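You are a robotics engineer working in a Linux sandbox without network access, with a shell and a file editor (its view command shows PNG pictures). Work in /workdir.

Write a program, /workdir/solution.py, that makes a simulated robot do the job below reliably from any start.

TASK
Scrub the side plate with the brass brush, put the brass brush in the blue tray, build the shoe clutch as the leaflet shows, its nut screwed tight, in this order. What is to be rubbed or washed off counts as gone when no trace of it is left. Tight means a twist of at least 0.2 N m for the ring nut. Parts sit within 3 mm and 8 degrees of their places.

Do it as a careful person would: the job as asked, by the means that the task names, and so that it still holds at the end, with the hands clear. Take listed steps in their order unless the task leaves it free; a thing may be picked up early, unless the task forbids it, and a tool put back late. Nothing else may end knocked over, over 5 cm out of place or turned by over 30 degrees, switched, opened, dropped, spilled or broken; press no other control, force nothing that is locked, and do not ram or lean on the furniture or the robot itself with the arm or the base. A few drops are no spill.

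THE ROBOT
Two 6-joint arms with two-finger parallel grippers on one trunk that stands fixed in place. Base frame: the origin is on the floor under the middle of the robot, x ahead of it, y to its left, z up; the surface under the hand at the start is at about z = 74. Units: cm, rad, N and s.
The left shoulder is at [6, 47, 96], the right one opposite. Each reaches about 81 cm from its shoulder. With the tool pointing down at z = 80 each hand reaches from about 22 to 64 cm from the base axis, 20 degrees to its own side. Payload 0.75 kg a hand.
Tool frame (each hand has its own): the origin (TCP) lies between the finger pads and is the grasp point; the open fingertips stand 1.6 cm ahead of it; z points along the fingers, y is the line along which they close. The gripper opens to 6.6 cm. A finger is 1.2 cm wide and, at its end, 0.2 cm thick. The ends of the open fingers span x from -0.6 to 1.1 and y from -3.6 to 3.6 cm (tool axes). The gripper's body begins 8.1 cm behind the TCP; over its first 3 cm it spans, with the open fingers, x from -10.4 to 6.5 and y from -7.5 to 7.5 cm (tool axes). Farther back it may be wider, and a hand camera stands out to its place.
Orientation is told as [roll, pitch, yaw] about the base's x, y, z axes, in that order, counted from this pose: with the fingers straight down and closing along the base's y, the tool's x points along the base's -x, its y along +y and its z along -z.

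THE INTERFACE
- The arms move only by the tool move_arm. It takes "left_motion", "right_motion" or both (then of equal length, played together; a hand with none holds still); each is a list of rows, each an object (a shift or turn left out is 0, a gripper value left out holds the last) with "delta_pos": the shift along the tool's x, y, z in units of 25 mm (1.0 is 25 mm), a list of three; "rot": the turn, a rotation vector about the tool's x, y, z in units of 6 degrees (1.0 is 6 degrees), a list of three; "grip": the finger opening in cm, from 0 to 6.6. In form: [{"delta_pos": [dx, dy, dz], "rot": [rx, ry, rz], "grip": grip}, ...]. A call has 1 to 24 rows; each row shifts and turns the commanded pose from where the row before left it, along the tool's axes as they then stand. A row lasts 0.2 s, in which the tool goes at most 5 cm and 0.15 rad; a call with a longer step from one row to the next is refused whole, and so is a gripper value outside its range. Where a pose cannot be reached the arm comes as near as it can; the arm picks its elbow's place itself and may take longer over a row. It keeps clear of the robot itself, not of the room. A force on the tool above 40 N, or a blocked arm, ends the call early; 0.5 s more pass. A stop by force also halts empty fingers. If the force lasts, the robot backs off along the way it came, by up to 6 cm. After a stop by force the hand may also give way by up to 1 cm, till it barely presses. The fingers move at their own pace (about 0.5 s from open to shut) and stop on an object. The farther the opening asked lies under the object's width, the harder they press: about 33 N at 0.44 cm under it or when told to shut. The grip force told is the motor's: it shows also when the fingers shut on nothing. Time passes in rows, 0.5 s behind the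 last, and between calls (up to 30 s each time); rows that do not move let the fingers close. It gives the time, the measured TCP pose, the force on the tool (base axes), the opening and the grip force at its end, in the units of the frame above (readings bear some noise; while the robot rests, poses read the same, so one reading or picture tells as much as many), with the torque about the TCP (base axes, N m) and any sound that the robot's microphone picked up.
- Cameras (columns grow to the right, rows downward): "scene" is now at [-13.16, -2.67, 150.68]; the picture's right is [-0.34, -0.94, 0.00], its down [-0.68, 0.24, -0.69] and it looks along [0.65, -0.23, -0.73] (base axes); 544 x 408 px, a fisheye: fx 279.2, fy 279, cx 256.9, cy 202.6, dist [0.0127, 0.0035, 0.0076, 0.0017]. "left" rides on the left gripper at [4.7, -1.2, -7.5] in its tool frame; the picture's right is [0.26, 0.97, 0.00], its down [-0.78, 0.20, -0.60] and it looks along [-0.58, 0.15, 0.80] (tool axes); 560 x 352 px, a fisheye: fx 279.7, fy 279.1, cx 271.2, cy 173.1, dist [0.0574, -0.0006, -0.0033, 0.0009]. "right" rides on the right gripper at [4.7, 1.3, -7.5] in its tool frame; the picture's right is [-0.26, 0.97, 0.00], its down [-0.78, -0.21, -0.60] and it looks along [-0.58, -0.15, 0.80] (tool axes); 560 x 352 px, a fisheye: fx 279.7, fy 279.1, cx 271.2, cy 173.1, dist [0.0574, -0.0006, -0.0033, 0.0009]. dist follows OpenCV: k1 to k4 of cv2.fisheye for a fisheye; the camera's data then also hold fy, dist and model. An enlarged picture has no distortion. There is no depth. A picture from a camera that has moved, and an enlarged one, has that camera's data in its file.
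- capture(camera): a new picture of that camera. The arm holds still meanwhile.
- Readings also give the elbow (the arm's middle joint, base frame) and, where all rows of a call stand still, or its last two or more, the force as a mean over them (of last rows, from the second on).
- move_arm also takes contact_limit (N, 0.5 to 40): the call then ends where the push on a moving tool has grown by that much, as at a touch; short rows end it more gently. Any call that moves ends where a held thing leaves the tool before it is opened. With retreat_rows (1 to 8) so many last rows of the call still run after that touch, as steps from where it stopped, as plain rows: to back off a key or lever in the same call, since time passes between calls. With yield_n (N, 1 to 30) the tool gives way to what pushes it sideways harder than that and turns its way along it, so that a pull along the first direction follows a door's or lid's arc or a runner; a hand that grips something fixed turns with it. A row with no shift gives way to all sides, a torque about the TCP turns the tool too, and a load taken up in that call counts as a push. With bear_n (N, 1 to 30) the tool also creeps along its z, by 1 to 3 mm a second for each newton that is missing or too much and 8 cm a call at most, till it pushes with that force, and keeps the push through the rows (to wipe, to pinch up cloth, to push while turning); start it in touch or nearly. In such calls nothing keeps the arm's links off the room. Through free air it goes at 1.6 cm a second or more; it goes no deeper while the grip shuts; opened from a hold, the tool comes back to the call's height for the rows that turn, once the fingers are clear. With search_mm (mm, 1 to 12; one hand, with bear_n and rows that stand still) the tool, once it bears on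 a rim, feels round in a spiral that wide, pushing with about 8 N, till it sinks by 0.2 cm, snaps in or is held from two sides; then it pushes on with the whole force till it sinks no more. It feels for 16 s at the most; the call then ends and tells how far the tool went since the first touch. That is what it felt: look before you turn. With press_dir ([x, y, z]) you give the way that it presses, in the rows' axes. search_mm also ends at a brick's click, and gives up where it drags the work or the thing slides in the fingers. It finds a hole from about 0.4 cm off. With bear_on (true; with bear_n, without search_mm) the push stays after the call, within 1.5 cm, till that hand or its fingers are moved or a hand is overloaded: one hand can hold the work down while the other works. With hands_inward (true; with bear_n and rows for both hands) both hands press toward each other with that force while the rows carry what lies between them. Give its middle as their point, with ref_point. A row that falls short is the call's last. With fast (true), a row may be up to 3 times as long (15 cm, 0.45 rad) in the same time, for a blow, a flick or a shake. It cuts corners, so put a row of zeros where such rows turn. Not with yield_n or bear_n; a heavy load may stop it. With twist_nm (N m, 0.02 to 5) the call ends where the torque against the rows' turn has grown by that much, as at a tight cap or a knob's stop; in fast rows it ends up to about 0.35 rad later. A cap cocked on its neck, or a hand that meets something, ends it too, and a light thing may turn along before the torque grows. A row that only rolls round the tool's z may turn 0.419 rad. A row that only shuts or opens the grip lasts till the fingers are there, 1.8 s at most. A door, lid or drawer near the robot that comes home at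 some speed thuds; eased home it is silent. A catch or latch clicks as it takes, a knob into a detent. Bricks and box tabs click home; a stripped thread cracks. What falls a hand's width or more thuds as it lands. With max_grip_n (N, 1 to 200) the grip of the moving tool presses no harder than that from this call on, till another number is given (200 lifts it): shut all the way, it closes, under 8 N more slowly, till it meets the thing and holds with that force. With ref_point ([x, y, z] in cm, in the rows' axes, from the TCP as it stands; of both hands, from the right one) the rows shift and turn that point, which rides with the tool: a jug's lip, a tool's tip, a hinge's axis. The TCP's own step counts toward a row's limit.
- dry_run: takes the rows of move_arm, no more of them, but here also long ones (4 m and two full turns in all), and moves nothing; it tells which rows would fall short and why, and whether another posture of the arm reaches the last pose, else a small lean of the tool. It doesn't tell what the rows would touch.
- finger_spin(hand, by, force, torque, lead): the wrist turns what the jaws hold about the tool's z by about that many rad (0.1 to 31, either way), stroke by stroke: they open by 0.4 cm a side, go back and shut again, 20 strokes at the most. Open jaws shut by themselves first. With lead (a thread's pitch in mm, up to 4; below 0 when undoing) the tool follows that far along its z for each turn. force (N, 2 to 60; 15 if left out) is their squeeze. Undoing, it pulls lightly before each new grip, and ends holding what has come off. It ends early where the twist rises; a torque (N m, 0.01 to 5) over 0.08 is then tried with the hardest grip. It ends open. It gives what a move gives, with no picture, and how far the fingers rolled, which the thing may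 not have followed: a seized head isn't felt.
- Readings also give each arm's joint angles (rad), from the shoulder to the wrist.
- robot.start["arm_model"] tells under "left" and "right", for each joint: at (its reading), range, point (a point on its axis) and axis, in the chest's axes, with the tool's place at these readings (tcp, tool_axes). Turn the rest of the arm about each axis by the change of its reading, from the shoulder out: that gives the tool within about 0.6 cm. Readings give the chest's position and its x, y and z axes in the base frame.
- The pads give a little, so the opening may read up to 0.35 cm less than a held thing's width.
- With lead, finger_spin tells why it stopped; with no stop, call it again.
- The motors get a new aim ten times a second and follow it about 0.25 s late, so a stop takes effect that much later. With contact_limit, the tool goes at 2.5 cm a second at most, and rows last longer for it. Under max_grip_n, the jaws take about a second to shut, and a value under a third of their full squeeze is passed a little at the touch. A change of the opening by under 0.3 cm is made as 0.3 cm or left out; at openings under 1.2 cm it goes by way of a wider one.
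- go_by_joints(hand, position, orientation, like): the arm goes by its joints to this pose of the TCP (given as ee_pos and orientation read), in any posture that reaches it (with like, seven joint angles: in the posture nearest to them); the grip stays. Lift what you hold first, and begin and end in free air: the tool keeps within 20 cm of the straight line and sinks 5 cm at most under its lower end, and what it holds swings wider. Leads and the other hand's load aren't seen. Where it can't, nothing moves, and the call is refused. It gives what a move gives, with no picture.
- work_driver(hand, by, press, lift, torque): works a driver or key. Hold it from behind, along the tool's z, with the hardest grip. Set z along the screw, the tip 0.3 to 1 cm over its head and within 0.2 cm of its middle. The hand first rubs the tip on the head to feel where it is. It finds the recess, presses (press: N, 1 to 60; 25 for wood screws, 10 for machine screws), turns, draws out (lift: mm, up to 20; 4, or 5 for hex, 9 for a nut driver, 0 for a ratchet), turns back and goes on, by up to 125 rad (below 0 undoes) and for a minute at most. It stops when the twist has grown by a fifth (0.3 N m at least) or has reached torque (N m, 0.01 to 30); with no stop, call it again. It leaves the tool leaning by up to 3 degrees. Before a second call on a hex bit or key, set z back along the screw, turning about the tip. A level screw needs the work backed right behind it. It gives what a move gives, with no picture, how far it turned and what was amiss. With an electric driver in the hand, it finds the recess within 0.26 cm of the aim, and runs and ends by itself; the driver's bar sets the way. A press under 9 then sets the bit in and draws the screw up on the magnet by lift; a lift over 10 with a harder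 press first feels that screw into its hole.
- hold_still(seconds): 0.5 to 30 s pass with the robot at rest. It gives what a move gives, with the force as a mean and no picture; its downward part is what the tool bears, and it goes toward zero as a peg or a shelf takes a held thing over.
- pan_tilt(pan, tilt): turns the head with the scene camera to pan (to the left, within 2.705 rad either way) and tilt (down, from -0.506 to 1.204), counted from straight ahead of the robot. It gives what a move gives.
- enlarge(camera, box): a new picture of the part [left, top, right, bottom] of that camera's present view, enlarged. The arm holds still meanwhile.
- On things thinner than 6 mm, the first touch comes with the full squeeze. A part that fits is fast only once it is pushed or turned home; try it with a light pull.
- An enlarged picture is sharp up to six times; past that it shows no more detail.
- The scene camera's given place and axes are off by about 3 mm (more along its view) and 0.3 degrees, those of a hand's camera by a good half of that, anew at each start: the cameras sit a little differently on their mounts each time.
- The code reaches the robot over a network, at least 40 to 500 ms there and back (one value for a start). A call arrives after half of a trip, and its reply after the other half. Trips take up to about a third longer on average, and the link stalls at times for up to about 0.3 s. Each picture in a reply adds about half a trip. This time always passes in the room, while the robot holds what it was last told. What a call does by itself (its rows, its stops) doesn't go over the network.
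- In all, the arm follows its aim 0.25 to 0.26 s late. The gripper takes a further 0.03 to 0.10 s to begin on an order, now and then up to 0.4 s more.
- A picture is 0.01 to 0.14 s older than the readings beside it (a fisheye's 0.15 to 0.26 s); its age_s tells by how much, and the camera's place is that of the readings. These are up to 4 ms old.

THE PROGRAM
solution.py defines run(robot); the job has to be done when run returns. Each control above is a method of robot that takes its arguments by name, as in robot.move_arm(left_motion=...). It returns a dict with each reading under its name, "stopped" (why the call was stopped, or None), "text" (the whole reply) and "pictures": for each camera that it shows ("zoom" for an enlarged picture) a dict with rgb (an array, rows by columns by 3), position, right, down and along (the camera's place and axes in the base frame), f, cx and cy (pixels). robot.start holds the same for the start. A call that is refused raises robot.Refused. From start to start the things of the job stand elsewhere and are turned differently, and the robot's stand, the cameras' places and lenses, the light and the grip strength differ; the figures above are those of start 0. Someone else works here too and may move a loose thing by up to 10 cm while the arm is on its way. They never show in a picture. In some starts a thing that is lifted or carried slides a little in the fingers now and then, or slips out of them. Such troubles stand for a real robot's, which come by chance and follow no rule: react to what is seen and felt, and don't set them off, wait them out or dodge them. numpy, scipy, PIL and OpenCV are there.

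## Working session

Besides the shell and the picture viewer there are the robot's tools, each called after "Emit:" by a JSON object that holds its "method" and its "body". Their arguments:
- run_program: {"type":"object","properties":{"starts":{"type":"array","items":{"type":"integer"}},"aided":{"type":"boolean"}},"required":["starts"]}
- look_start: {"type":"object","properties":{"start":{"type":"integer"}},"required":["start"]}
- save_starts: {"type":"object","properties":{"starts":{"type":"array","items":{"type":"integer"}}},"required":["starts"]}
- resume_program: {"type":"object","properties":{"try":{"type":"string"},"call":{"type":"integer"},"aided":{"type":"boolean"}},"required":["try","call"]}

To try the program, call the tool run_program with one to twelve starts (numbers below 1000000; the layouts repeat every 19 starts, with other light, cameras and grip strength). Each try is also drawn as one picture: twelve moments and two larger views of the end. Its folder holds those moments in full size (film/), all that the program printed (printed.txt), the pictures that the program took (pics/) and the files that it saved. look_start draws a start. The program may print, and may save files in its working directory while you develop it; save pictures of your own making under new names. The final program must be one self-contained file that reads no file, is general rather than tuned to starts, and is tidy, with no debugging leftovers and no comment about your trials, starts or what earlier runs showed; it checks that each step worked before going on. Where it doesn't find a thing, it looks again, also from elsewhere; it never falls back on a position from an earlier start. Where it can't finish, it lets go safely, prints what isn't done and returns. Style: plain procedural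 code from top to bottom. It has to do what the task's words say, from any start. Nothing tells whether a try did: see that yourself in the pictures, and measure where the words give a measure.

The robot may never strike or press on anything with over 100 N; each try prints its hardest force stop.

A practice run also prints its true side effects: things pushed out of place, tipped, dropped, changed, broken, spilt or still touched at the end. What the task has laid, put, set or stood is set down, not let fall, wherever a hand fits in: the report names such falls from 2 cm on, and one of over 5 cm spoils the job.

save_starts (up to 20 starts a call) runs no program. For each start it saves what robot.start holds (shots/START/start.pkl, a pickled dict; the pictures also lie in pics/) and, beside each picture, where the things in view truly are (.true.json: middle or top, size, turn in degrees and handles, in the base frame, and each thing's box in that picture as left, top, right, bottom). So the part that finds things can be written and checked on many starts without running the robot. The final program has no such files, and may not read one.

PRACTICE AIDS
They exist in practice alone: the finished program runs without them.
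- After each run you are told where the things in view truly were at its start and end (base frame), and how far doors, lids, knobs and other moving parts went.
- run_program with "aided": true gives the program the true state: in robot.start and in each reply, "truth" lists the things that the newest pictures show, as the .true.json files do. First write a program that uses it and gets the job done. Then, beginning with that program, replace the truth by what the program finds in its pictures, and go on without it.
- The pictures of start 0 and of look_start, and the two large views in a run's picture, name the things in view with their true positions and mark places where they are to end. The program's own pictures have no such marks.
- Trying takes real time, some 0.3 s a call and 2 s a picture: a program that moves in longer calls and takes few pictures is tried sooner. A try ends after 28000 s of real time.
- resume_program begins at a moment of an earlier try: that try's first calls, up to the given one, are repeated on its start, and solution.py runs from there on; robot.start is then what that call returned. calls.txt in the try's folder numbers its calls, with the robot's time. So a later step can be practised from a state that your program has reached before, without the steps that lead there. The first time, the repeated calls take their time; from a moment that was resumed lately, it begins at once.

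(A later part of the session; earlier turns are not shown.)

```bash
cd /workdir; cat src/a_base.py src/b_shapes.py
```

```text
"""Scrub the side plate, put the brush in its tray and build the shoe clutch.

Parts are found by fitting the edges of their shapes to enlarged pictures. The hand cameras also
tell where the soft arms truly are, so every grasp and every fit is steered by sight.
Lengths are in cm; poses are 4 x 4 matrices in the base frame unless their name says otherwise.
"""
import contextlib
import itertools

import cv2
import numpy as np
from scipy.spatial.transform import Rotation

TABLE_Z = 74.0
BOARD_Z = TABLE_Z + 1.2
HANDS = ("left", "right")
UP = np.array([0.0, 0.0, 1.0])
TOOL_DOWN = np.diag([-1.0, 1.0, -1.0])
rad = np.radians
norm = np.linalg.norm


class Failed(Exception):
    """A step did not work; the message tells what was seen or felt."""


# ---------------------------------------------------------------- geometry

def turn(vector):
    return cv2.Rodrigues(np.asarray(vector, float))[0]


def turn_vector(matrix):
    return Rotation.from_matrix(matrix[:3, :3]).as_rotvec()


def rot_x(angle):
    return turn([angle, 0, 0])


def rot_y(angle):
    return turn([0, angle, 0])


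def rot_z(angle):
    return turn([0, 0, angle])


def frame(position=(0, 0, 0), axes=np.eye(3)):
    pose = np.eye(4)
    pose[:3, :3], pose[:3, 3] = axes, position
    return pose


def inverse(pose):
    return frame(-pose[:3, :3].T @ pose[:3, 3], pose[:3, :3].T)


def apply(pose, points):
    return np.asarray(points, float) @ pose[:3, :3].T + pose[:3, 3]


def shifted(pose, shift):
    return frame(pose[:3, 3] + shift, pose[:3, :3])


def raised_by(poses, height):
    return frame(height * UP) @ poses


def backed_off(tools, distance):
    return tools @ frame(-distance * UP)


def turned_about(pose, point, vector):
    rotation = turn(vector)
    return frame(point + rotation @ (pose[:3, 3] - point), rotation @ pose[:3, :3])


def yaw_of(pose):
    return np.arctan2(pose[1, 0], pose[0, 0])


def lean_of(pose):
    return np.arccos(np.clip(pose[2, 2], -1, 1))


def wrap(angle, period=2 * np.pi):
    return (angle + period / 2) % period - period / 2


def unit(vector):
    return vector / max(norm(vector), 1e-9)


def polar(radius, degrees, z=0.0):
    return np.array([radius * np.cos(rad(degrees)), radius * np.sin(rad(degrees)), z])


def turn_between(a, b):
    """The shortest rotation vector that takes the unit vector a to b."""
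    axis = np.cross(a, b)
    return unit(axis) * np.arctan2(norm(axis), a @ b)


# ---------------------------------------------------------------- the shapes of the things
# An edge is a table of points with their tangents. A solid is an upright ring sector
# (x, y, inner radius, outer radius, first angle, last angle, bottom, top) or a box (low, high).

def arc(centre, radius, first=0, last=360, step=0.2):
    count = max(10, int(radius * rad(last - first) / step))
    a = rad(first + (last - first) * (np.arange(count) + 0.5) / count)
    ring = np.c_[np.cos(a), np.sin(a), 0 * a]
    return np.c_[np.asarray(centre) + radius * ring, np.cross(UP, ring)]


def line(start, end, step=0.2):
    start, end = np.asarray(start, float), np.asarray(end, float)
    count = max(2, int(norm(end - start) / step))
    along = (np.arange(count)[:, None] + 0.5) / count
    return np.c_[start + along * (end - start), np.tile(unit(end - start), (count, 1))]


def rectangle(x0, x1, y0, y1, z, step=0.4):
    corners = [(x0, y0, z), (x1, y0, z), (x1, y1, z), (x0, y1, z)]
    return np.vstack([line(corners[i - 1], corners[i], step) for i in range(4)])


def rod(centre, radius, bottom, top):
    return (centre[0], centre[1], 0.0, radius, -180, 180, bottom, top)


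def shape(name, edges, middle, radius, rings=(), boxes=(), rods=(), period=None):
    """rods are solids whose outlines count as edges; period is the turn that looks the same."""
    rings, skin = list(rings) + list(rods), [np.zeros((0, 6))]
    for x, y, inner, outer, first, last, bottom, top in rings:
        skin += [arc((x, y, z), r, first, last, 0.8) for r in (inner, outer) if r for z in (bottom, top)]
    skin = [np.vstack(skin)[:, :3]] + [list(itertools.product(*zip(*box))) for box in boxes]
    return dict(name=name, edges=np.vstack(edges), middle=np.array(middle, float), radius=radius, rings=rings,
                boxes=list(boxes), rods=list(rods), period=period, skin=np.vstack(skin))


PIN_CIRCLE, PIN_TOP, DISC_TOP, SHAFT_TOP = 3.5, 5.6, 3.3, 9.8
SHOE_HEIGHT, NUT_HEIGHT, DRUM_HEIGHT = 1.5, 1.2, 4.8
O = np.zeros(3)


def holder_shape():
    edges = [rectangle(-6.94, 6.94, -6.94, 6.94, 1.34, 0.7), arc(DISC_TOP * UP, 4.89, step=0.3),
             arc(3.0 * UP, 4.89, step=0.6), arc(3.4 * UP, 1.29), arc(8.04 * UP, 0.84),
             arc(SHAFT_TOP * UP, 0.5)]
    rods = [rod(O, 0.843, 3.4, 8.0), rod(O, 0.585, 8.2, 9.7)]
    for place in (0, 120, 240):
        for angle, radius, top, tip, bevel in ((0, 0.393, PIN_TOP, 0.267, 0.2), (72, 0.288, 4.6, 0.192, 0.15)):
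            foot = polar(PIN_CIRCLE, place + angle)
            edges += [arc(foot + top * UP, tip), arc(foot + DISC_TOP * UP, radius)]
            rods.append(rod(foot, radius, DISC_TOP, top - bevel))
    return shape("holder", edges, (0, 0, 4), 8.0, [rod(O, 4.89, 3.0, DISC_TOP), rod(O, 1.8, 1.4, 3.0)],
                 [((-6.94, -6.94, 0), (6.94, 6.94, 1.34))], rods)


def shoe_shape():
    top, inner, outer = SHOE_HEIGHT, 2.443, 4.602
    edges = [arc(1.4 * UP, 4.895, 8, 88), arc(0.1 * UP, 4.895, 8, 88, 0.4), arc(O, outer, -15, 8, 0.4)]
    for z in (0, top):
        edges += [arc(z * UP, inner, -15, 90, 0.15), arc(polar(PIN_CIRCLE, 0, z), 0.424, step=0.13),
                  arc(polar(PIN_CIRCLE, 72, z), 0.345, step=0.13)]
        edges += [line(polar(inner, a, z), polar(outer, a, z), 0.15) for a in (-15.08, 90)]
    edges += [arc(top * UP, outer, -15, 90)]
    edges += [line(polar(r, a), polar(r, a, top), 0.15) for r in (inner, outer) for a in (-15.08, 90)]
    return shape("shoe", edges, polar(3.3, 38, top / 2), 3.8,
                 [(0, 0, inner, outer, -15.08, 90, 0, top), (0, 0, 4.5, 4.895, 8, 88, 0.1, 1.4)])


def plate_shape():
    edges = [arc(0.2 * UP, 4.8, step=0.25), arc(O, 4.8, step=0.5), arc(0.2 * UP, 1.87, step=0.15), arc(O, 1.87, step=0.3)]
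    edges += [arc(polar(PIN_CIRCLE, a, 0.2), 0.43, step=0.1) for a in (0, 120, 240)]
    rings = [(0, 0, inner, outer, -180, 180, 0, 0.2) for inner, outer in ((1.87, 3.8), (3.2, 4.8))]
    return shape("plate", edges, (0, 0, 0.1), 5.0, rings, period=rad(120))


def drum_shape():
    edges = [arc(2.69 * UP, 5.4, step=0.3), arc(O, 5.4, step=0.3), arc(DRUM_HEIGHT * UP, 0.864, step=0.1)]
    return shape("drum", edges, (0, 0, 2.8), 6.0, rods=[rod(O, 5.4, 0, 2.69), rod(O, 2.0, 2.69, DRUM_HEIGHT)], period=0)


def nut_shape():
    edges = [arc(z * UP, r, step=0.1) for z in (0, NUT_HEIGHT) for r in (1.405, 0.631)]
    return shape("nut", edges, (0, 0, NUT_HEIGHT / 2), 1.9, rods=[rod(O, 1.405, 0, NUT_HEIGHT)], period=0)


def brush_shape():
    outline = [(-8.5, 0.31), (-7, 0.68), (-4, 0.8), (-0.5, 0.6), (1.5, 0.49), (4.2, 0.62), (8.5, 0.66)]
    edges, boxes = [], [((-7.35, -0.73, 2.0), (-0.6, 0.73, 3.13)), ((4.6, -0.5, 0), (8.1, 0.5, 1.33))]
    for (x0, w0), (x1, w1) in zip(outline, outline[1:]):
        boxes.append(((x0, -min(w0, w1), 1.33), (x1, min(w0, w1), 2.03)))
        for side, z in itertools.product((-1, 1), (1.33,) if -8 < x0 < -1 else (1.33, 2.03)):
            edges.append(line((x0, side * w0, z), (x1, side * w1, z), 0.2))
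    for x, width, bottom, top in ((-8.5, 0.31, 1.33, 2.03), (8.5, 0.66, 1.33, 2.03), (-7.42, 0.72, 2.2, 2.95), (-0.56, 0.72, 2.2, 2.95)):
        edges += [line((x, side * width, bottom), (x, side * width, top), 0.12) for side in (-1, 1)]
        edges += [line((x, -width, z), (x, width, z), 0.12) for z in ((bottom, top) if top < 2.5 else (3.13,))]
    edges += [line((-7.1, y, 3.13), (-0.9, y, 3.13), 0.3) for y in (-0.73, 0.73)]
    return shape("brush", edges, (0, 0, 1.9), 9.0, boxes=boxes)


def tray_shape():
    edges = [rectangle(-10.2, 10.2, -3.35, 3.35, z) for z in (0.1, 1.75)] + [rectangle(-9.95, 9.95, -3.1, 3.1, 0.45)]
    boxes = [((-10.2, -3.35, 0), (10.2, 3.35, 0.4))]
    boxes += [((x, -3.35, 0), (x + 0.25, 3.35, 1.75)) for x in (-10.2, 9.95)]
    boxes += [((-10.2, y, 0), (10.2, y + 0.25, 1.75)) for y in (-3.35, 3.1)]
    return shape("tray", edges, (0, 0, 0.9), 11.0, boxes=boxes, period=np.pi)


def board_shape():
    """The board with its brush rest and the plate's posts, on the table."""
    posts = [rod(PLATE_STAND + polar(PIN_CIRCLE, a), 0.7, 0, PLATE_STAND[2]) for a in (-90, 30, 150)]
    boxes = [((-16, -26, -1.2), (16, 26, 0)), ((-22.5, -70, -9), (60, 70, -1.2)), ((-12.2, 2.5, 0), (-8.8, 4.5, 1.33))]
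    return shape("board", [rectangle(-16, 16, -26, 26, 0, 1.0)], O, 99.0, posts, boxes)


def surroundings_shape():
    """Where the leaflet stands behind the board and the basket to its left."""
    return shape("surroundings", [line(O, UP)], O, 99.0, boxes=[((19.5, -70, -2), (60, 70, 27)), ((3, 27.5, -2), (60, 70, 12))])


def finger_shape(opening):
    """The outlines of the finger ends as the hand camera sees them, in the tool's frame."""
    edges = []
    for side in (-1, 1):
        ends = [(-0.205, 0.02, 1.66), (0.757, 0.02, 1.66), (-1.5, 0.37, -2), (0.757, 0.29, 1.66), (1.51, 1.82, -2)]
        a, b, c, d, e = (np.array(ends) + [0, opening / 2, 0]) * [1, side, 1]
        edges += [line(a, b, 0.06)[1:-1], line(a, c, 0.15)[1:], line(d, e, 0.15)[1:]]
    return shape("fingers", edges, UP, 5.0)


def hand_shape(opening):
    """A gripper as an obstacle, in its tool's frame."""
    half = opening / 2
    spans = [(-0.7, 1.1, half + 0.9, 0, 1.66), (-1.8, 1.7, half + 2.1, -3, 0), (-3, 2.5, half + 2.9, -6.3, -3),
             (-3.2, 3, 6.3, -8.1, -6.3), (-3, 3, 7.5, -11, -8.1), (-10.4, 6.5, 2.6, -13, -6.9), (-3.5, 3.5, 4, -22, -11)]
    return shape("hand", [line(O, UP)], -8 * UP, 16.0, boxes=[((x0, -y, z0), (x1, y, z1)) for x0, x1, y, z0, z1 in spans])


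HOLES = {"shoe": [polar(PIN_CIRCLE, 0), polar(PIN_CIRCLE, 72)], "plate": [polar(PIN_CIRCLE, a) for a in (0, 120, 240)],
         "drum": [O], "nut": [O]}
PLATE_STAND = np.array([-9.8, 14.6, 1.4])
HOLDER, SHOE, PLATE, DRUM, NUT = holder_shape(), shoe_shape(), plate_shape(), drum_shape(), nut_shape()
BRUSH, TRAY, BOARD, SURROUNDINGS = brush_shape(), tray_shape(), board_shape(), surroundings_shape()


def clearance(thing, points):
    """The distance of points (in the thing's own frame) from its surface; below zero inside."""
    x, y, z = points[..., 0], points[..., 1], points[..., 2]
    nearest = np.full(x.shape, np.inf)
    for cx, cy, inner, outer, first, last, bottom, top in thing["rings"]:
        r = np.hypot(x - cx, y - cy)
        gap = np.maximum(r - outer, np.maximum(bottom - z, z - top))
        if inner:
            gap = np.maximum(gap, inner - r)
        if last - first < 360:
            beyond = np.abs(wrap(np.arctan2(y - cy, x - cx) - rad(first + last) / 2)) - rad(last - first) / 2
            gap = np.maximum(gap, r * np.sin(np.minimum(beyond, np.pi / 2)))
        nearest = np.minimum(nearest, gap)
    for low, high in thing["boxes"]:
        nearest = np.minimum(nearest, np.maximum(low - points, points - high).max(-1))
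    return nearest
```

```bash
cd /workdir; cat src/c_vision.py
```

```text
# ---------------------------------------------------------------- fitting shapes to pictures

def camera_pose(picture):
    axes = np.c_[picture["right"], picture["down"], picture["along"]]
    return frame(picture["position"], Rotation.from_matrix(axes).as_matrix())


def seen_from(picture, pose):
    """The same picture with its camera put at another pose."""
    return dict(picture, position=pose[:3, 3], right=pose[:3, 0], down=pose[:3, 1], along=pose[:3, 2])


def project(picture, points):
    d = np.asarray(points, float) - picture["position"]
    x, y, z = d @ picture["right"], d @ picture["down"], d @ picture["along"]
    if picture.get("model") == "fisheye":
        r = np.maximum(np.hypot(x, y), 1e-9)
        t = np.arctan2(r, z)
        scale = t * np.polyval(np.r_[picture["dist"][::-1], 1], t * t) / r
    else:
        scale = 1 / np.maximum(z, 0.5)
    return np.stack([picture["cx"] + picture["f"] * x * scale,
                     picture["cy"] + picture.get("fy", picture["f"]) * y * scale], -1)


def on_plane(picture, pixels, z):
    """The points at height z that pixels of an enlarged picture show."""
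    across = (np.asarray(pixels) - [picture["cx"], picture["cy"]]) / picture["f"]
    rays = across @ np.array([picture["right"], picture["down"]]) + picture["along"]
    return picture["position"] + rays * (z - picture["position"][2]) / rays[..., 2:]


def sample(image, pixels):
    pixels = pixels.astype(np.float32)
    return cv2.remap(image, pixels[..., 0], pixels[..., 1], cv2.INTER_LINEAR, borderMode=cv2.BORDER_REPLICATE)


def smooth(picture, sigma=1.0):
    key = ("smooth", sigma)
    if key not in picture:
        picture[key] = cv2.GaussianBlur(16 * np.sqrt(picture["rgb"].astype(np.float32) + 4), (0, 0), sigma)
    return picture[key]


def edge_maps(picture, blur):
    """For eight directions, how clearly an edge runs near each pixel (0 to 1)."""
    key = ("edges", blur)
    if key not in picture:
        image = smooth(picture, 1.2)
        gx, gy = cv2.Sobel(image, -1, 1, 0) / 8, cv2.Sobel(image, -1, 0, 1) / 8
        xx, xy, yy = (gx * gx).sum(2), (gx * gy).sum(2), (gy * gy).sum(2)
        maps = []
        for a in np.arange(8, dtype=np.float32) * np.float32(np.pi / 8):
            c, s = np.cos(a), np.sin(a)
            across = np.maximum(c * c * xx + 2 * c * s * xy + s * s * yy, 0)
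            g = np.maximum(np.sqrt(across) - 1.5 * np.sqrt(np.maximum(xx + yy - across, 0)) - 0.4, 0)
            maps.append(cv2.GaussianBlur(g / (g + 2.5), (0, 0), blur))
        picture[key] = np.array(maps)
    return picture[key]


RAY_STEPS = np.r_[0.06, 0.11, 0.18, np.arange(0.28, 2, 0.15), np.arange(2.1, 11, 0.3)]


def in_sight(picture, points, things):
    """Which points the camera sees, past the things (shape, pose) and the picture's own mask."""
    pixels = project(picture, points)
    height, width = picture["rgb"].shape[:2]
    seen = (pixels > 3).all(1) & (pixels < [width - 4, height - 4]).all(1)
    if "mask" in picture:
        seen[seen] = picture["mask"][pixels[seen, 1].astype(int), pixels[seen, 0].astype(int)] == 0
    for thing, pose in things:
        own, eye = apply(inverse(pose), points[seen]), apply(inverse(pose), picture["position"])
        rays = (eye - own) / norm(eye - own, axis=1)[:, None]
        path = (own[:, None] + RAY_STEPS[:, None] * rays[:, None]).astype(np.float32)
        seen[seen] = clearance(thing, path).min(1) > -0.015
    return seen


def visible_edges(picture, thing, pose, others=()):
    eye = apply(inverse(pose), picture["position"])
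    edges = [thing["edges"]]
    for x, y, _, radius, _, _, bottom, top in thing["rods"]:
        facing = np.degrees(np.arctan2(eye[1] - y, eye[0] - x))
        spread = np.degrees(np.arccos(min(1, radius / np.hypot(eye[0] - x, eye[1] - y))))
        for foot in (polar(radius, facing + side * spread) + [x, y, 0] for side in (-1, 1)):
            edges.append(line(foot + bottom * UP, foot + top * UP))
    edges = np.vstack(edges)
    return edges[in_sight(picture, apply(pose, edges[:, :3]), [(thing, pose), *others])]


def edge_pixels(picture, edges, pose):
    """Where edge points fall in the picture, and the directions across them."""
    pixels = project(picture, apply(pose, edges[:, :3]))
    along = project(picture, apply(pose, edges[:, :3] + 0.01 * edges[:, 3:])) - pixels
    return pixels, along[:, ::-1] * [-1, 1] / np.maximum(norm(along, axis=1), 1e-9)[:, None]


def best_shift(picture, thing, pose, edges, reach, stride):
    """Slide a pose across the view by up to reach pixels to where its edges match best."""
    maps = edge_maps(picture, max(1.0, 0.8 * stride))
    pixels, across = edge_pixels(picture, edges, pose)
    bins = np.round(np.arctan2(across[:, 1], across[:, 0]) * 8 / np.pi).astype(int) % 8
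    steps = np.arange(-(reach // stride), reach // stride + 1).astype(int) * stride
    u = np.clip(np.round(pixels[:, :1]).astype(int) + steps, 0, maps.shape[2] - 1)
    v = np.clip(np.round(pixels[:, 1:]).astype(int) + steps, 0, maps.shape[1] - 1)
    votes = maps[bins[:, None, None], v[:, :, None], u[:, None, :]].mean(0)
    row, column = np.unravel_index(votes.argmax(), votes.shape)
    depth = (apply(pose, thing["middle"]) - picture["position"]) @ picture["along"]
    shift = (steps[column] * picture["right"] + steps[row] * picture["down"]) * depth / picture["f"]
    return votes.max(), shifted(pose, shift)


def nearest_edges(picture, pixels, across, reach):
    """For each point, how far across its edge the picture's edge lies, and how clear that is."""
    offsets = np.arange(-reach - 1, reach + 1.01, 0.5)
    path = pixels[:, None] + offsets[:, None] * across[:, None]
    along = across[:, None, ::-1] * [-1, 1]
    profile = sum(sample(smooth(picture), path + k * along) for k in (-2, 0, 2)) / 3
    slope = norm(profile[:, 2:] - profile[:, :-2], axis=2)
    before, here, after, offsets = slope[:, :-2], slope[:, 1:-1], slope[:, 2:], offsets[2:-2]
    merit = here / (here + 5) * ((here >= after) & (here > before)) * np.exp(-(offsets / reach) ** 2)
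    at = (np.arange(len(pixels)), merit.argmax(1))
    bend = np.minimum(before[at] - 2 * here[at] + after[at], -1e-6)
    offset = offsets[at[1]] + 0.25 * np.clip((before[at] - after[at]) / bend, -1, 1)
    return offset, here[at] ** 2 / (here[at] ** 2 + 9) * (merit[at] > 0)


def refine(picture, thing, pose, others=(), reaches=(8, 6, 4, 3, 2, 2), slack=(1.0, 0.1), edges=None):
    """Pull a pose onto the picture's edges; slack is how far (cm, rad) it is expected to be off.

    Gives the pose and the share of the visible edge points that lie on an edge of the picture."""
    prior, stiffness = pose, np.repeat(1 / np.array(slack, float), 6 // len(slack)) ** 2
    for step, reach in enumerate(reaches):
        if edges is None or step == len(reaches) // 2:
            edges = visible_edges(picture, thing, pose, others)
        if len(edges) < 20:
            return prior, 0.0
        pixels, across = edge_pixels(picture, edges, pose)
        offset, clear = nearest_edges(picture, pixels, across, reach)
        points, middle = apply(pose, edges[:, :3]), apply(pose, thing["middle"])
        pull = np.stack([((project(picture, points + 0.001 * axis) - pixels) * across).sum(1) / 0.001
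                         for axis in np.eye(3)], 1)
        jacobian = np.c_[pull, np.cross(points - middle, pull)]
        drift = np.r_[middle - apply(prior, thing["middle"]), turn_vector(pose @ inverse(prior))]
        change = np.zeros(6)
        for width in reach * np.array([0.7, 0.4, 0.3, 0.25, 0.25]):
            weight = 0.3 * clear / (1 + ((offset - jacobian @ change) / width) ** 2) ** 2
            change = np.linalg.solve(jacobian.T @ (weight[:, None] * jacobian) + np.diag(stiffness),
                                     jacobian.T @ (weight * offset) - stiffness * drift)
        pose = shifted(turned_about(pose, middle, change[3:]), change[:3])
    return pose, float(np.mean(clear * np.exp(-((offset - jacobian @ change) / 1.2) ** 2)))


def fit(picture, thing, guesses, reach, others=(), slack=(1.0, 0.1), keep=3):
    """The best fit of a shape near any of the guessed poses, up to reach cm across the view."""
    scale = picture["f"] / norm(apply(guesses[0], thing["middle"]) - picture["position"])
    stride = int(np.clip(reach * scale / 12, 2, 5))
    rough = []
    for guess in guesses:
        edges = visible_edges(picture, dict(thing, edges=thing["edges"][::2]), guess, others)
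        if len(edges) >= 20:
            rough.append(best_shift(picture, thing, guess, edges, reach * scale, stride))
    rough.sort(key=lambda found: -found[0])
    fine = [refine(picture, thing, pose, others, (3 * stride, 2 * stride, 6, 4, 3, 2, 2), slack)
            for _, pose in rough[:keep]]
    return max(fine, key=lambda found: found[1], default=(guesses[0], 0.0))
```

```bash
cd /workdir; cat src/d_arm.py
```

```text
# ---------------------------------------------------------------- the arms
# An arm has three poses: the one sent, the one read, and the true one. Friction keeps each joint's
# reading within a band around what was sent; the hand camera tells how the true pose lies from it.

SHOULDERS = {"left": np.array([6.0, 47.0, 96.0]), "right": np.array([6.0, -47.0, 96.0])}
UPPER_ARM, FOREARM, WRIST_TO_TCP = 30.594, 30.0, 20.0
JOINT_LOW = np.array([-2.5, -1.0, 0.45, -2.3, 0.25, -3.02])
JOINT_HIGH = np.array([2.5, 1.41, 2.7, 2.3, 2.17, 3.02])
FRICTION_BAND = np.array([5.5, 30, 16, 8, 12, 8]) / 1000
RUN_UP = np.array([8, 14, 10, 18, 14, 18]) / 1000
OPEN = 6.6
arms = {}
world = {}  # name -> (shape, pose) of everything on the bench or in a hand
built = {}  # name -> (shape, pose in the holder's frame) of the parts that are fitted


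def other(hand):
    return HANDS[hand == "left"]


def hand_with(name):
    return next((hand for hand in HANDS if arms[hand]["holds"] == name), None)


def joints_for(hand, poses):
    """The six joint angles for a pose or a stack of poses; the elbow is straight beyond reach."""
    wrist = poses[..., :3, 3] - WRIST_TO_TCP * poses[..., :3, 2] - SHOULDERS[hand]
    x, y, z = np.moveaxis(wrist, -1, 0)
    waist = np.arctan2(y, x)
    elbow = np.arccos(np.clip((x * x + y * y + z * z - UPPER_ARM ** 2 - FOREARM ** 2) / (2 * UPPER_ARM * FOREARM), -1, 1))
    shoulder = np.arctan2(np.hypot(x, y), z) - np.arctan2(FOREARM * np.sin(elbow), UPPER_ARM + FOREARM * np.cos(elbow))
    slope = shoulder + elbow
    along = np.stack([np.sin(slope) * np.cos(waist), np.sin(slope) * np.sin(waist), np.cos(slope)], -1)
    side = np.stack([-np.sin(waist), np.cos(waist), 0 * waist], -1)
    m = np.stack([np.cross(side, along), side, along], -2) @ poses[..., :3, :3]
    return np.stack([waist, shoulder, elbow, np.arctan2(m[..., 1, 2], m[..., 0, 2]),
                     np.arccos(np.clip(m[..., 2, 2], -1, 1)), np.arctan2(m[..., 2, 1], -m[..., 2, 0])], -1)


def pose_for(hand, joints):
    waist, shoulder, elbow, roll, pitch, spin = joints
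    upper = rot_z(waist) @ rot_y(shoulder)
    lower = upper @ rot_y(elbow)
    axes = lower @ rot_z(roll) @ rot_y(pitch) @ rot_z(spin)
    return frame(SHOULDERS[hand] + UPPER_ARM * upper[:, 2] + FOREARM * lower[:, 2] + WRIST_TO_TCP * axes[:, 2], axes)


def as_read(hand, poses):
    """What the arm reads when its tool truly is at these poses."""
    read = np.array(poses)
    read[..., :3, :3] = arms[hand]["twist"].T @ read[..., :3, :3]
    read[..., :3, 3] -= arms[hand]["offset"]
    return read


def as_true(hand, read):
    return frame(read[:3, 3] + arms[hand]["offset"], arms[hand]["twist"] @ read[:3, :3])


def tool_pose(hand):
    return as_true(hand, arms[hand]["read"])


def hand_as_thing(hand):
    return hand_shape(arms[hand]["width"]), tool_pose(hand)


def carry_along(hand):
    name = arms[hand]["holds"]
    if name:
        world[name] = (world[name][0], tool_pose(hand) @ arms[hand]["in_hand"])


def correct_hand(hand, true_pose):
    read = arms[hand]["read"]
    twist = Rotation.from_matrix(true_pose[:3, :3] @ read[:3, :3].T).as_matrix()
    arms[hand].update(offset=true_pose[:3, 3] - read[:3, 3], twist=twist)
    carry_along(hand)


def joint_room(hand, poses):
    """How far (rad) the tightest joint is from its limit at these true poses; below zero beyond it."""
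    joints = joints_for(hand, as_read(hand, poses))
    return (np.minimum(joints - JOINT_LOW, JOINT_HIGH - joints) * [1, 2.5, 0.5, 1, 1, 1]).min(-1)


def take_readings(reply):
    for hand, arm in arms.items():
        axes = Rotation.from_euler("xyz", reply[hand + "_orientation"]).as_matrix() @ TOOL_DOWN
        arm.update(read=frame(reply[hand + "_ee_pos"], axes), width=reply[hand + "_grip_width"])
    return reply


def wake_arms(robot):
    for hand in HANDS:
        arms[hand] = dict(twist=np.eye(3), offset=np.zeros(3), holds=None, tried=[], stop="", calibration=0.5,
                          band=FRICTION_BAND, way=np.ones(6), lag=-FRICTION_BAND / 3)
    take_readings(robot.start)
    for hand, arm in arms.items():
        picture = robot.start["pictures"].get(hand) or robot.capture(camera=hand)["pictures"][hand]
        arm.update(sent=arm["read"], lens=picture, mount=inverse(arm["read"]) @ camera_pose(picture))
        calibrate_camera(hand, picture)


def calibrate_camera(hand, picture):
    """Place a hand's camera on its mount by the fingers that it shows."""
    arm = arms[hand]
    pose, quality = refine(picture, finger_shape(arm["width"]), arm["read"], (), (8, 6, 5, 4, 3, 2, 2), (0.3, 0.0003))
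    if quality > arm["calibration"]:
        arm.update(mount=inverse(pose) @ camera_pose(picture), calibration=quality)


def between(start, end, share):
    step = turn_vector(inverse(start) @ end)
    return frame(start[:3, 3] + share * (end[:3, 3] - start[:3, 3]), start[:3, :3] @ turn(share * step))


def rows_between(start, end, stride=4.5, swing=0.14):
    step = inverse(start) @ end
    return int(max(1, np.ceil(norm(step[:3, 3]) / stride), np.ceil(norm(turn_vector(step)) / swing)))


def send(robot, hand, waypoints, **options):
    """Play waypoints (pose, opening or None) as rows. Gives whether all of them were played."""
    arm, rows = arms[hand], []
    last = arm["sent"]
    for pose, opening in waypoints:
        count, start = rows_between(last, pose, 4.9, 0.148), last
        for k in range(1, count + 1):
            here = between(start, pose, k / count)
            step, last = inverse(last) @ here, here
            row = dict(delta_pos=(step[:3, 3] / 2.5).tolist(), rot=(turn_vector(step) / rad(6)).tolist())
            rows.append((row if opening is None else dict(row, grip=float(np.clip(opening, 0, OPEN))), here))
    for part in np.array_split(np.arange(len(rows)), -(-len(rows) // 24)):
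        reply = take_readings(robot.move_arm(**{hand + "_motion": [rows[k][0] for k in part]}, **options))
        carry_along(hand)
        arm["stop"] = reply["stopped"] or ("out of reach" if "out of reach" in reply["text"] else "")
        if arm["stop"]:
            arm["sent"] = arm["read"]
            return False
        arm["sent"] = rows[part[-1]][1]
    return True


def follow(robot, hand, path, opening=None, **options):
    """Lead the tool through true poses, sending each joint ahead by its friction. Gives whether it got there."""
    arm, waypoints = arms[hand], []
    last = joints_for(hand, arm["read"])
    lag = last - joints_for(hand, arm["sent"])
    for joints in joints_for(hand, as_read(hand, np.array(path))):
        moves = np.abs(joints - last) > 0.0004
        way = np.where(moves, np.sign(joints - last), arm["way"])
        arm.update(lag=arm["lag"] - (way != arm["way"]) * way * arm["band"], way=way)
        new_lag = np.where(moves, arm["lag"], lag)
        if not waypoints and np.abs(new_lag - lag).max() > 0.008:
            waypoints.append((pose_for(hand, last - new_lag), opening))
        lag, last = new_lag, np.where(moves, joints, last)
        waypoints.append((pose_for(hand, last - lag), opening))
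    return send(robot, hand, waypoints, **options)


def has_lost_load(hand):
    return bool(arms[hand]["holds"]) and (arms[hand]["width"] < 0.6 or "left the tool" in arms[hand]["stop"])


def check_load(hand):
    if has_lost_load(hand):
        raise Failed(f"the {arms[hand]['holds']} has slipped out of the {hand} hand")


def move(robot, hand, path, opening=None):
    """Follow a path through free air, and learn the friction from where the joints come to rest."""
    arm = arms[hand]
    way, lag, start = arm["way"], arm["lag"], joints_for(hand, arm["read"])
    got_there = follow(robot, hand, path, opening)
    check_load(hand)
    if not got_there:
        raise Failed(f"the {hand} arm did not get through: {arm['stop']}")
    end = joints_for(hand, arm["read"])
    arm["lag"] = end - joints_for(hand, arm["sent"])
    turned_back = (way != arm["way"]) & (np.abs(end - start) > 0.001) & (np.abs(end - start).max() < 0.15)
    seen = np.clip(np.abs(arm["lag"] - lag), 0.6 * FRICTION_BAND, 1.5 * FRICTION_BAND)
    arm["band"] = np.where(turned_back, 0.6 * arm["band"] + 0.4 * seen, arm["band"])


def settle(robot, hand, tool, onward=-UP):
    """Come to a pose with each joint turning the way it will go on, so that friction and play repeat."""
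    here, further = joints_for(hand, as_read(hand, np.array([tool, shifted(tool, onward)])))
    way = np.where(np.abs(further - here) > 0.003, np.sign(further - here), arms[hand]["way"])
    start = as_true(hand, pose_for(hand, here - way * RUN_UP - 0.3 * (further - here)))
    move(robot, hand, straight(tool_pose(hand), start) + [between(start, tool, share) for share in (0, 0.5, 0.85, 1)])


def set_grip(robot, hand, opening):
    send(robot, hand, [(arms[hand]["sent"], opening)])


def straight(start, end, stride=1.5):
    """Poses along a straight line, slowing toward its end."""
    count = rows_between(start, end, stride, 0.08)
    return [between(start, end, 1 - (1 - k / count) ** 1.3) for k in range(1, count + 1)]


def by_joints(hand, start, end):
    """Poses along the even turning of all joints, easing out at the end."""
    first, last = joints_for(hand, as_read(hand, np.array([start, end])))
    shares = np.linspace(0, 1, 40)
    poses = [pose_for(hand, first + share * (last - first)) for share in shares]
    steps = [inverse(a) @ b for a, b in zip(poses, poses[1:])]
    rows = np.r_[0, np.cumsum([max(norm(s[:3, 3]) / 4.2, norm(turn_vector(s)) / 0.135, 1e-4) for s in steps])]
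    marks = np.linspace(0, rows[-1], int(rows[-1]) + 2)
    marks = np.r_[marks[1:-1], 0.25 * marks[-2] + 0.75 * marks[-1], marks[-1]]
    return [as_true(hand, pose_for(hand, first + share * (last - first))) for share in np.interp(marks, rows, shares)]


def zoom(robot, camera, lens, point, radius):
    """An enlarged picture of what lies within radius of a point; lens is the camera's whole view."""
    height, width = lens["rgb"].shape[:2]
    half = np.clip(radius * lens["f"] / norm(point - lens["position"]), 45, height / 2)
    u, v = np.clip(project(lens, point), half, [width - half, height - half])
    box = [int(u - half), int(v - half), int(u + half), int(v + half)]
    return seen_from(robot.enlarge(camera=camera, box=box)["pictures"]["zoom"], camera_pose(lens))


def tool_axes(heading, pitch, flipped=False):
    """Fingers down, then swung out along heading by pitch; the camera faces back unless flipped."""
    return rot_z(heading) @ rot_y(-pitch) @ TOOL_DOWN @ rot_z(np.pi * flipped)


def bearing(hand, point):
    return np.arctan2(point[1] - SHOULDERS[hand][1], point[0] - SHOULDERS[hand][0])


def park_pose(hand):
    point = np.array([28.0, 44.0 if hand == "left" else -44.0, 98.0])
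    return frame(point, tool_axes(bearing(hand, point), 0))
```

```bash
cd /workdir; cat src/e_survey.py
```

```text
# ---------------------------------------------------------------- surveying the bench
# A view is a camera that stands still: a function that enlarges a place, and the pictures taken so far.

SHOES = ("shoe 1", "shoe 2", "shoe 3")
LOOSE = {"brush": BRUSH, **dict.fromkeys(SHOES, SHOE), "plate": PLATE, "drum": DRUM, "nut": NUT}
UPRIGHT, OVERTURNED = np.eye(3), rot_x(np.pi)
WAYS_TO_LIE = {
    "shoe": [UPRIGHT, OVERTURNED, rot_x(np.pi / 2) @ rot_z(rad(52)), rot_x(-np.pi / 2) @ rot_z(rad(52))],
    "nut": [UPRIGHT, rot_x(np.pi / 2)],
    "drum": [UPRIGHT, OVERTURNED],
    "plate": [UPRIGHT],
    "brush": [UPRIGHT, rot_x(np.pi / 2), rot_x(-np.pi / 2), OVERTURNED],
}
PLATE_SEAT, DRUM_SEAT, THREAD_TOP = DISC_TOP + SHOE_HEIGHT, 3.4, 9.2
NUT_SEAT = DRUM_SEAT + DRUM_HEIGHT
head = {}
last_seen = {}


def pose_of(name):
    return world[name][1]


def middle_of(name):
    return apply(pose_of(name), world[name][0]["middle"])


def missing(names):
    return [name for name in names if name not in world and name not in built]


def things_near(point, radius, but=()):
    return [(thing, pose) for name, (thing, pose) in world.items()
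            if name not in but and norm(apply(pose, thing["middle"]) - point) < radius + thing["radius"]]


def gap_to(things, points):
    gaps = [clearance(thing, apply(inverse(pose), points)) for thing, pose in things]
    return np.min(gaps, 0) if gaps else np.full(points.shape[:-1], np.inf)


def posed_at(thing, point, axes):
    return frame(point - axes @ thing["middle"], axes)


def on_holder(z, degrees=0.0):
    return pose_of("holder") @ frame(z * UP, rot_z(rad(degrees)))


def seats_for(name):
    """Where a part may go now; nowhere before its turn."""
    if name in SHOES:
        taken = [yaw_of(seat) for _, seat in built.values()]
        return [on_holder(DISC_TOP, a) for a in (0, 120, 240) if all(abs(wrap(rad(a) - b)) > 1 for b in taken)]
    turn_and_height = {"plate": (3, PLATE_SEAT), "drum": (4, DRUM_SEAT), "nut": (5, THREAD_TOP)}.get(name)
    return [on_holder(turn_and_height[1])] if turn_and_height and turn_and_height[0] == len(built) else []


def assembly_shape():
    """The holder with the parts that are built onto it, as one shape."""
    edges, rings, rods = [HOLDER["edges"]], HOLDER["rings"][:2], list(HOLDER["rods"])
    for part, seat in built.values():
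        angle, z = np.degrees(yaw_of(seat)), seat[2, 3]
        edges.append(np.c_[apply(seat, part["edges"][:, :3]), part["edges"][:, 3:] @ seat[:3, :3].T])
        (rods if part["rods"] else rings).extend(tuple(np.add(ring, (0, 0, 0, 0, angle, angle, z, z))) for ring in part["rings"])
    return shape("holder", edges, HOLDER["middle"], HOLDER["radius"], rings, HOLDER["boxes"], rods)


def count_as_built(name, seat):
    world.pop(name, None)
    built[name] = (LOOSE[name], inverse(pose_of("holder")) @ seat)
    world["holder"] = (assembly_shape(), pose_of("holder"))


def count_as_loose(name):
    part, seat = built.pop(name)
    world.update({"holder": (assembly_shape(), pose_of("holder")), name: (part, pose_of("holder") @ seat)})


def brought_to_rest(thing, pose, direction, supports):
    """Slide a pose along a direction, from well before it, till it touches one of the supports."""
    slides = np.arange(-5, 5, 0.05)
    gaps = gap_to(supports, apply(pose, thing["skin"]) + slides[:, None, None] * direction).min(1)
    return shifted(pose, slides[np.argmax(gaps < 0.02)] * direction) if gaps[0] > 0.02 > gaps.min() else pose


def tints(picture):
    """How much redder and how much bluer than green each pixel is."""
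    logs = np.log(cv2.GaussianBlur(picture["rgb"].astype(np.float32), (0, 0), 0.7) + 6)
    return logs[..., 0] - logs[..., 1], logs[..., 2] - logs[..., 1]


def colour_masks(picture):
    red, blue = tints(picture)
    wood = (np.abs(red - 0.18) < 0.12) & (np.abs(blue + 0.28) < 0.11)
    bright = picture["rgb"][..., 0] > 100
    if wood.sum() > 1000:
        red, blue = red - np.median(red[wood]) + 0.18, blue - np.median(blue[wood]) - 0.28
        bright = picture["rgb"][..., 0] > 0.8 * np.median(picture["rgb"][wood, 0])
    grey = (red > -0.07) & (red < 0.12) & (np.abs(blue - 0.07) < 0.115)
    return dict(wood=wood, green=(red < -0.08) & (blue < 0), red=(red > 0.5) & (blue > -0.25), grey=grey,
                blue=(red < -0.35) & (blue > 0.45), orange=(red > 0.45) & (blue < -0.25) & bright,
                plate=grey | ((red > -0.07) & (red < 0.25) & (np.abs(blue + 0.02) < 0.15)))


def bench_mask(picture, back=19.5):
    """The pixels that show the board and the table around it, so far back, without the basket."""
    pixels = np.dstack(np.meshgrid(*map(np.arange, picture["rgb"].shape[1::-1])))
    x, y, _ = np.moveaxis(apply(inverse(pose_of("board")), on_plane(picture, pixels, BOARD_Z + 1)), -1, 0)
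    return (x > -25) & (x < back) & (y > -48) & (y < 44) & ((y < 27.5) | (x < 0)) & (picture.get("mask", 0) == 0)


def patches(picture, mask, z, least):
    """The patches of a mask that cover at least so many cm2 at height z, largest first: (area, points, core)."""
    mask = cv2.morphologyEx(mask.astype(np.uint8), cv2.MORPH_OPEN, np.ones((3, 3)))
    (count, labels), depth, found = cv2.connectedComponents(mask), cv2.distanceTransform(mask, cv2.DIST_L2, 5), []
    for label in range(1, count):
        pixels = np.argwhere(labels == label)[:, ::-1]
        corners = on_plane(picture, pixels.mean(0) + [[0, 0], [1, 0], [0, 1]], z)
        area = len(pixels) * norm(np.cross(corners[1] - corners[0], corners[2] - corners[0]))
        if area >= least:
            points = on_plane(picture, pixels, z)
            found.append((area, points, points[depth[labels == label].argmax()]))
    return sorted(found, key=lambda patch: -patch[0])


def main_patch(picture, mask, z, least):
    """The points of the largest patch and of those near it, or None."""
    found = [points for _, points, _ in patches(picture, mask, z, least)]
    return np.vstack([points for points in found if norm(points.mean(0) - found[0].mean(0)) < 14]) if found else None


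def outline_of(points):
    """The middle of the least rectangle around points, and the direction of its long side."""
    (x, y), (length, width), degrees = cv2.minAreaRect(points[:, :2].astype(np.float32))
    return np.array([x, y, points[0, 2]]), rad(degrees + 90 * (width > length))


def paint_out(mask, picture, thing, pose):
    hull = cv2.convexHull(np.round(project(picture, apply(pose, thing["skin"]))).astype(np.int32))
    painted = cv2.fillConvexPoly(np.zeros(mask.shape, np.uint8), hull, 1)
    return mask & (cv2.dilate(painted, np.ones((5, 5))) == 0)


def is_plausible(picture, thing, pose):
    """Whether a fit lies on the bench, is no shoe that is known, and holds more in its outline than bare bench."""
    masks, middle = colour_masks(picture), apply(pose, thing["middle"])
    bare, outline = masks["wood"] | masks["green"], ~paint_out(np.ones_like(masks["wood"]), picture, thing, pose)
    return bare[outline].mean() < 0.7 and gap_to(things_near(middle, 0) if thing is SHOE else [world["surroundings"]], middle) > 0.2


def head_view(robot):
    return (lambda point, radius: zoom(robot, "scene", head["lens"], point, radius)), []


def close_up(view, point, radius):
    """An enlarged picture of a place; an earlier one of this view serves if it shows it."""
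    enlarge, pictures = view
    for picture in pictures:
        pixel, margin = project(picture, point), radius * picture["f"] / norm(point - picture["position"])
        if (pixel > margin).all() and (pixel < np.array(picture["rgb"].shape[1::-1]) - margin).all():
            return picture
    pictures.append(enlarge(point, radius))
    return pictures[-1]


def fit_standing(picture, thing, point, yaws, z):
    guesses = [frame([point[0], point[1], z], rot_z(yaw)) for yaw in yaws]
    pose, quality = fit(picture, thing, guesses, 2.5, (), (1, 1, 1, 0.01, 0.01, 0.15))
    middle = on_plane(picture, project(picture, apply(pose, thing["middle"])), z + thing["middle"][2])
    return posed_at(thing, middle, rot_z(yaw_of(pose))), quality


def lying_poses(thing, point):
    """Groups of poses in which a loose thing may lie at a point, the likeliest first."""
    tips = [turn(polar(rad(24 if thing is not PLATE else 11), azimuth)) for azimuth in range(0, 360, 60)]
    ways = WAYS_TO_LIE[thing["name"]]
    for some_ways, some_tips in itertools.product((ways[:1], ways[1:]), ([UPRIGHT], tips)):
        yield [posed_at(thing, point, tip @ rot_z(rad(yaw)) @ way) for way in some_ways for tip in some_tips
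               for yaw in range(0, 120 if thing is PLATE else 360, 360 if thing["period"] == 0 and abs(way[2, 2]) > 0.5 else 15)]


def brush_poses(picture, points):
    """Poses that put the ends of the brush on the ends of its patch."""
    centre, yaw = outline_of(points)
    reach = (points - centre) @ polar(1, np.degrees(yaw))
    ends = project(picture, [points[reach < reach.min() + 0.6].mean(0), points[reach > reach.max() - 0.6].mean(0)])
    poses = []
    for rise, (tail, tip) in itertools.product(np.arange(-3.2, 3.3, 0.8), (ends, ends[::-1])):
        tail, tip = on_plane(picture, tail, centre[2] - rise), on_plane(picture, tip, centre[2] + rise)
        axes = rot_z(np.arctan2(*(tip - tail)[1::-1])) @ rot_y(-np.arcsin(unit(tip - tail)[2]))
        misfit = abs(norm(tip - tail) - 16.6) + 0.1 * abs(rise)
        poses += [(misfit, frame((tail + tip) / 2 - 1.7 * (axes @ way)[:, 2], axes @ way)) for way in WAYS_TO_LIE["brush"]]
    return [[pose for _, pose in sorted(poses, key=lambda found: found[0])[:40]]]


def fit_lying(picture, thing, groups, reach, keep):
    """Fit a loose thing from groups of guesses till one fits well, and let it rest on what is under it."""
    best, near = (None, 0.0), []
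    for guesses in groups:
        if guesses and best[1] < 0.72:
            near = things_near(apply(guesses[0], thing["middle"]), thing["radius"] + 3, but=["surroundings", "board"])
            best = max(best, fit(picture, thing, guesses, reach, near, (1.0, 0.3), keep), key=lambda found: found[1])
    if best[0] is None:
        return best
    sight = unit(apply(best[0], thing["middle"]) - picture["position"])
    supports = [(dict(support, rings=[ring for ring in support["rings"] if ring[3] > 1]), pose) for support, pose in near]
    pose = brought_to_rest(thing, best[0], sight, supports + [world["board"]])
    return refine(picture, thing, pose, near, (4, 3, 2, 2), (0.15, 0.3))


def find_fixtures(view, overview):
    """Find the board, the holder and the tray."""
    masks = colour_masks(overview)
    if "board" not in world:
        grid = np.dstack(np.meshgrid(np.arange(10, 90, 0.5), np.arange(-50, 60, 0.5), [BOARD_Z], indexing="ij"))
        wood = sample(masks["wood"] - np.float32(2) * masks["green"], project(overview, grid))
        cover = cv2.boxFilter(wood, -1, (104, 64), borderType=cv2.BORDER_CONSTANT)
        pose, quality = fit_standing(overview, BOARD, grid[cover > cover.max() - 0.003].mean(0), [0], BOARD_Z)
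        if quality < 0.4:
            raise Failed("the board is not clear to see")
        world.update(board=(BOARD, pose), surroundings=(SURROUNDINGS, pose))
    for name, thing, colour in (("holder", assembly_shape(), "red"), ("tray", TRAY, "blue")):
        points = main_patch(overview, masks[colour] & bench_mask(overview), BOARD_Z + 1.3, 12)
        if points is None:
            raise Failed(f"the {name} is not in sight")
        point, yaw = outline_of(points)
        yaws = [yaw] if thing is TRAY else yaw + np.pi / 2 * np.arange(4)
        if name in world:
            yaws = [min(yaws, key=lambda a: abs(wrap(a - yaw_of(pose_of(name)))))]
        picture = close_up(view, point + 2 * UP, 11)
        pose, quality = fit_standing(picture, thing, point, yaws, BOARD_Z)
        if name in world:
            again = fit_standing(picture, thing, pose_of(name)[:3, 3], [yaw_of(pose_of(name))], BOARD_Z)
            pose, quality = max(again, (pose, quality), key=lambda found: found[1])
        if quality < 0.3:
            raise Failed(f"the {name} is not clear to see")
        world[name] = (thing, pose)


def spun(thing, pose):
    """A pose; for the plate, whose turn only its small holes show, all its turns."""
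    return [pose @ frame(axes=rot_z(rad(yaw))) for yaw in (range(-60, 60, 15) if thing is PLATE else [0])]


def find_on_holder(view, name):
    """Look for a part in its seat, where it counts as built, or stuck on its way there."""
    thing, picture = LOOSE[name], close_up(view, middle_of("holder"), 9)
    rises = np.arange(-1.2 if thing is NUT else 0, 1.3 if thing is NUT else 5, 0.05)
    for seat in seats_for(name):
        guesses = [raised_by(pose, rise) for rise in rises[::6] for pose in spun(thing, seat)]
        pose, quality = fit(picture, thing, guesses, 0.3, [world["holder"]], (0.3, 0.05), 5)
        track = project(picture, apply(seat, thing["middle"]) + rises[:, None] * UP)
        off = norm(track - project(picture, apply(pose, thing["middle"])), axis=1) * norm(seat[:3, 3] - picture["position"]) / picture["f"]
        rise = rises[off.argmin()]
        if quality > 0.55 and off.min() < 0.25:
            if rise < (0.45 if thing is NUT else 0.25) and norm(turn_vector(inverse(seat) @ pose)) < rad(8):
                count_as_built(name, raised_by(seat, min(rise, 0)))
            else:
                world[name] = (thing, posed_at(thing, apply(seat, thing["middle"]) + rise * UP, pose[:3, :3]))
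            return


def find_again(view, name):
    """Look for a thing where it was last known to be."""
    thing, pose = LOOSE[name], last_seen[name]
    if norm((pose - pose_of("holder"))[:2, 3]) < 6:
        find_on_holder(view, name)
    if missing([name]):
        pose, quality = fit_lying(close_up(view, apply(pose, thing["middle"]), thing["radius"] + 2), thing, [spun(thing, pose)], 1.0, 3)
        if quality > 0.62:
            world[name] = (thing, pose)


def find_at(view, names, seeds):
    """Look for things of one shape at these points."""
    thing, fits = LOOSE[names[0]], []
    for seed in seeds:
        if sum(quality > 0.72 for _, quality in fits) < len(names):
            picture = close_up(view, seed, thing["radius"] + 2)
            pose, quality = fit_lying(picture, thing, lying_poses(thing, seed), 2.0, 5)
            if quality > 0.55 and is_plausible(picture, thing, pose):
                same = [k for k, (found, _) in enumerate(fits) if norm(apply(pose - found, thing["middle"])) < 1.5]
                fits.append(max([(pose, quality)] + [fits.pop(k) for k in same[::-1]], key=lambda found: found[1]))
    for name, (pose, _) in zip(names, sorted(fits, key=lambda found: -found[1])):
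        world[name] = (thing, pose)


def find_by_patches(view, overview, mask, names, area):
    """Look for things of one shape, each covering about that area, in the patches of a mask."""
    for thing, pose in things_near(O, np.inf, but=["board", "surroundings", "tray"]):
        mask = paint_out(mask, overview, thing, pose)
    found, seeds = patches(overview, mask, BOARD_Z + LOOSE[names[0]]["middle"][2] - 0.2, 0.3 * area), []
    for size, points, core in sorted(found, key=lambda patch: abs(np.log(patch[0] / area)))[:6]:
        count, criteria = int(np.clip(round(size / area), 1, 5)), (cv2.TERM_CRITERIA_MAX_ITER, 10, 0)
        centres = cv2.kmeans(points.astype(np.float32), count, None, criteria, 2, cv2.KMEANS_PP_CENTERS)[2].astype(float)
        seeds += list(centres) + [core] * bool(norm(centres - core, axis=1).min() > 1.5)
    find_at(view, names, seeds)


def find_loose(view, overview):
    """Look for all the things that are missing."""
    for name in missing(last_seen):
        find_again(view, name)
    if missing(["plate"]):
        stand = apply(pose_of("board"), PLATE_STAND)
        pose, quality = fit_standing(close_up(view, stand, 7), PLATE, stand, rad(np.arange(0, 120, 15)), stand[2])
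        if quality > 0.45 and norm(pose[:3, 3] - stand) < 0.8:
            world["plate"] = (PLATE, pose)
    masks = colour_masks(overview)
    points = main_patch(overview, masks["orange"] & bench_mask(overview), BOARD_Z + 1.6, 2)
    if missing(["brush"]) and points is not None:
        pose, quality = fit_lying(close_up(view, outline_of(points)[0], 11), BRUSH, brush_poses(overview, points), 0.6, 16)
        if quality > 0.4:
            world["brush"] = (BRUSH, pose)
    kinds = ((["drum"], "grey", 105), (["plate"], "plate", 60), (SHOES, "grey", 16), (["nut"], "grey", 7))
    for back, (names, colour, area) in itertools.product((16, 20), kinds):
        if missing(names):
            find_by_patches(view, overview, masks[colour] & bench_mask(overview, back), missing(names), area)


def survey(robot):
    """See from the head where everything is that is not held or built in. The arms must be parked."""
    for name in LOOSE:
        if name in world and not hand_with(name):
            last_seen[name] = world.pop(name)[1]
    view = head_view(robot)
    overview = view[0](np.array([44.0, 0.0, BOARD_Z]), 42)
    find_fixtures(view, overview)
    find_loose(view, overview)
```

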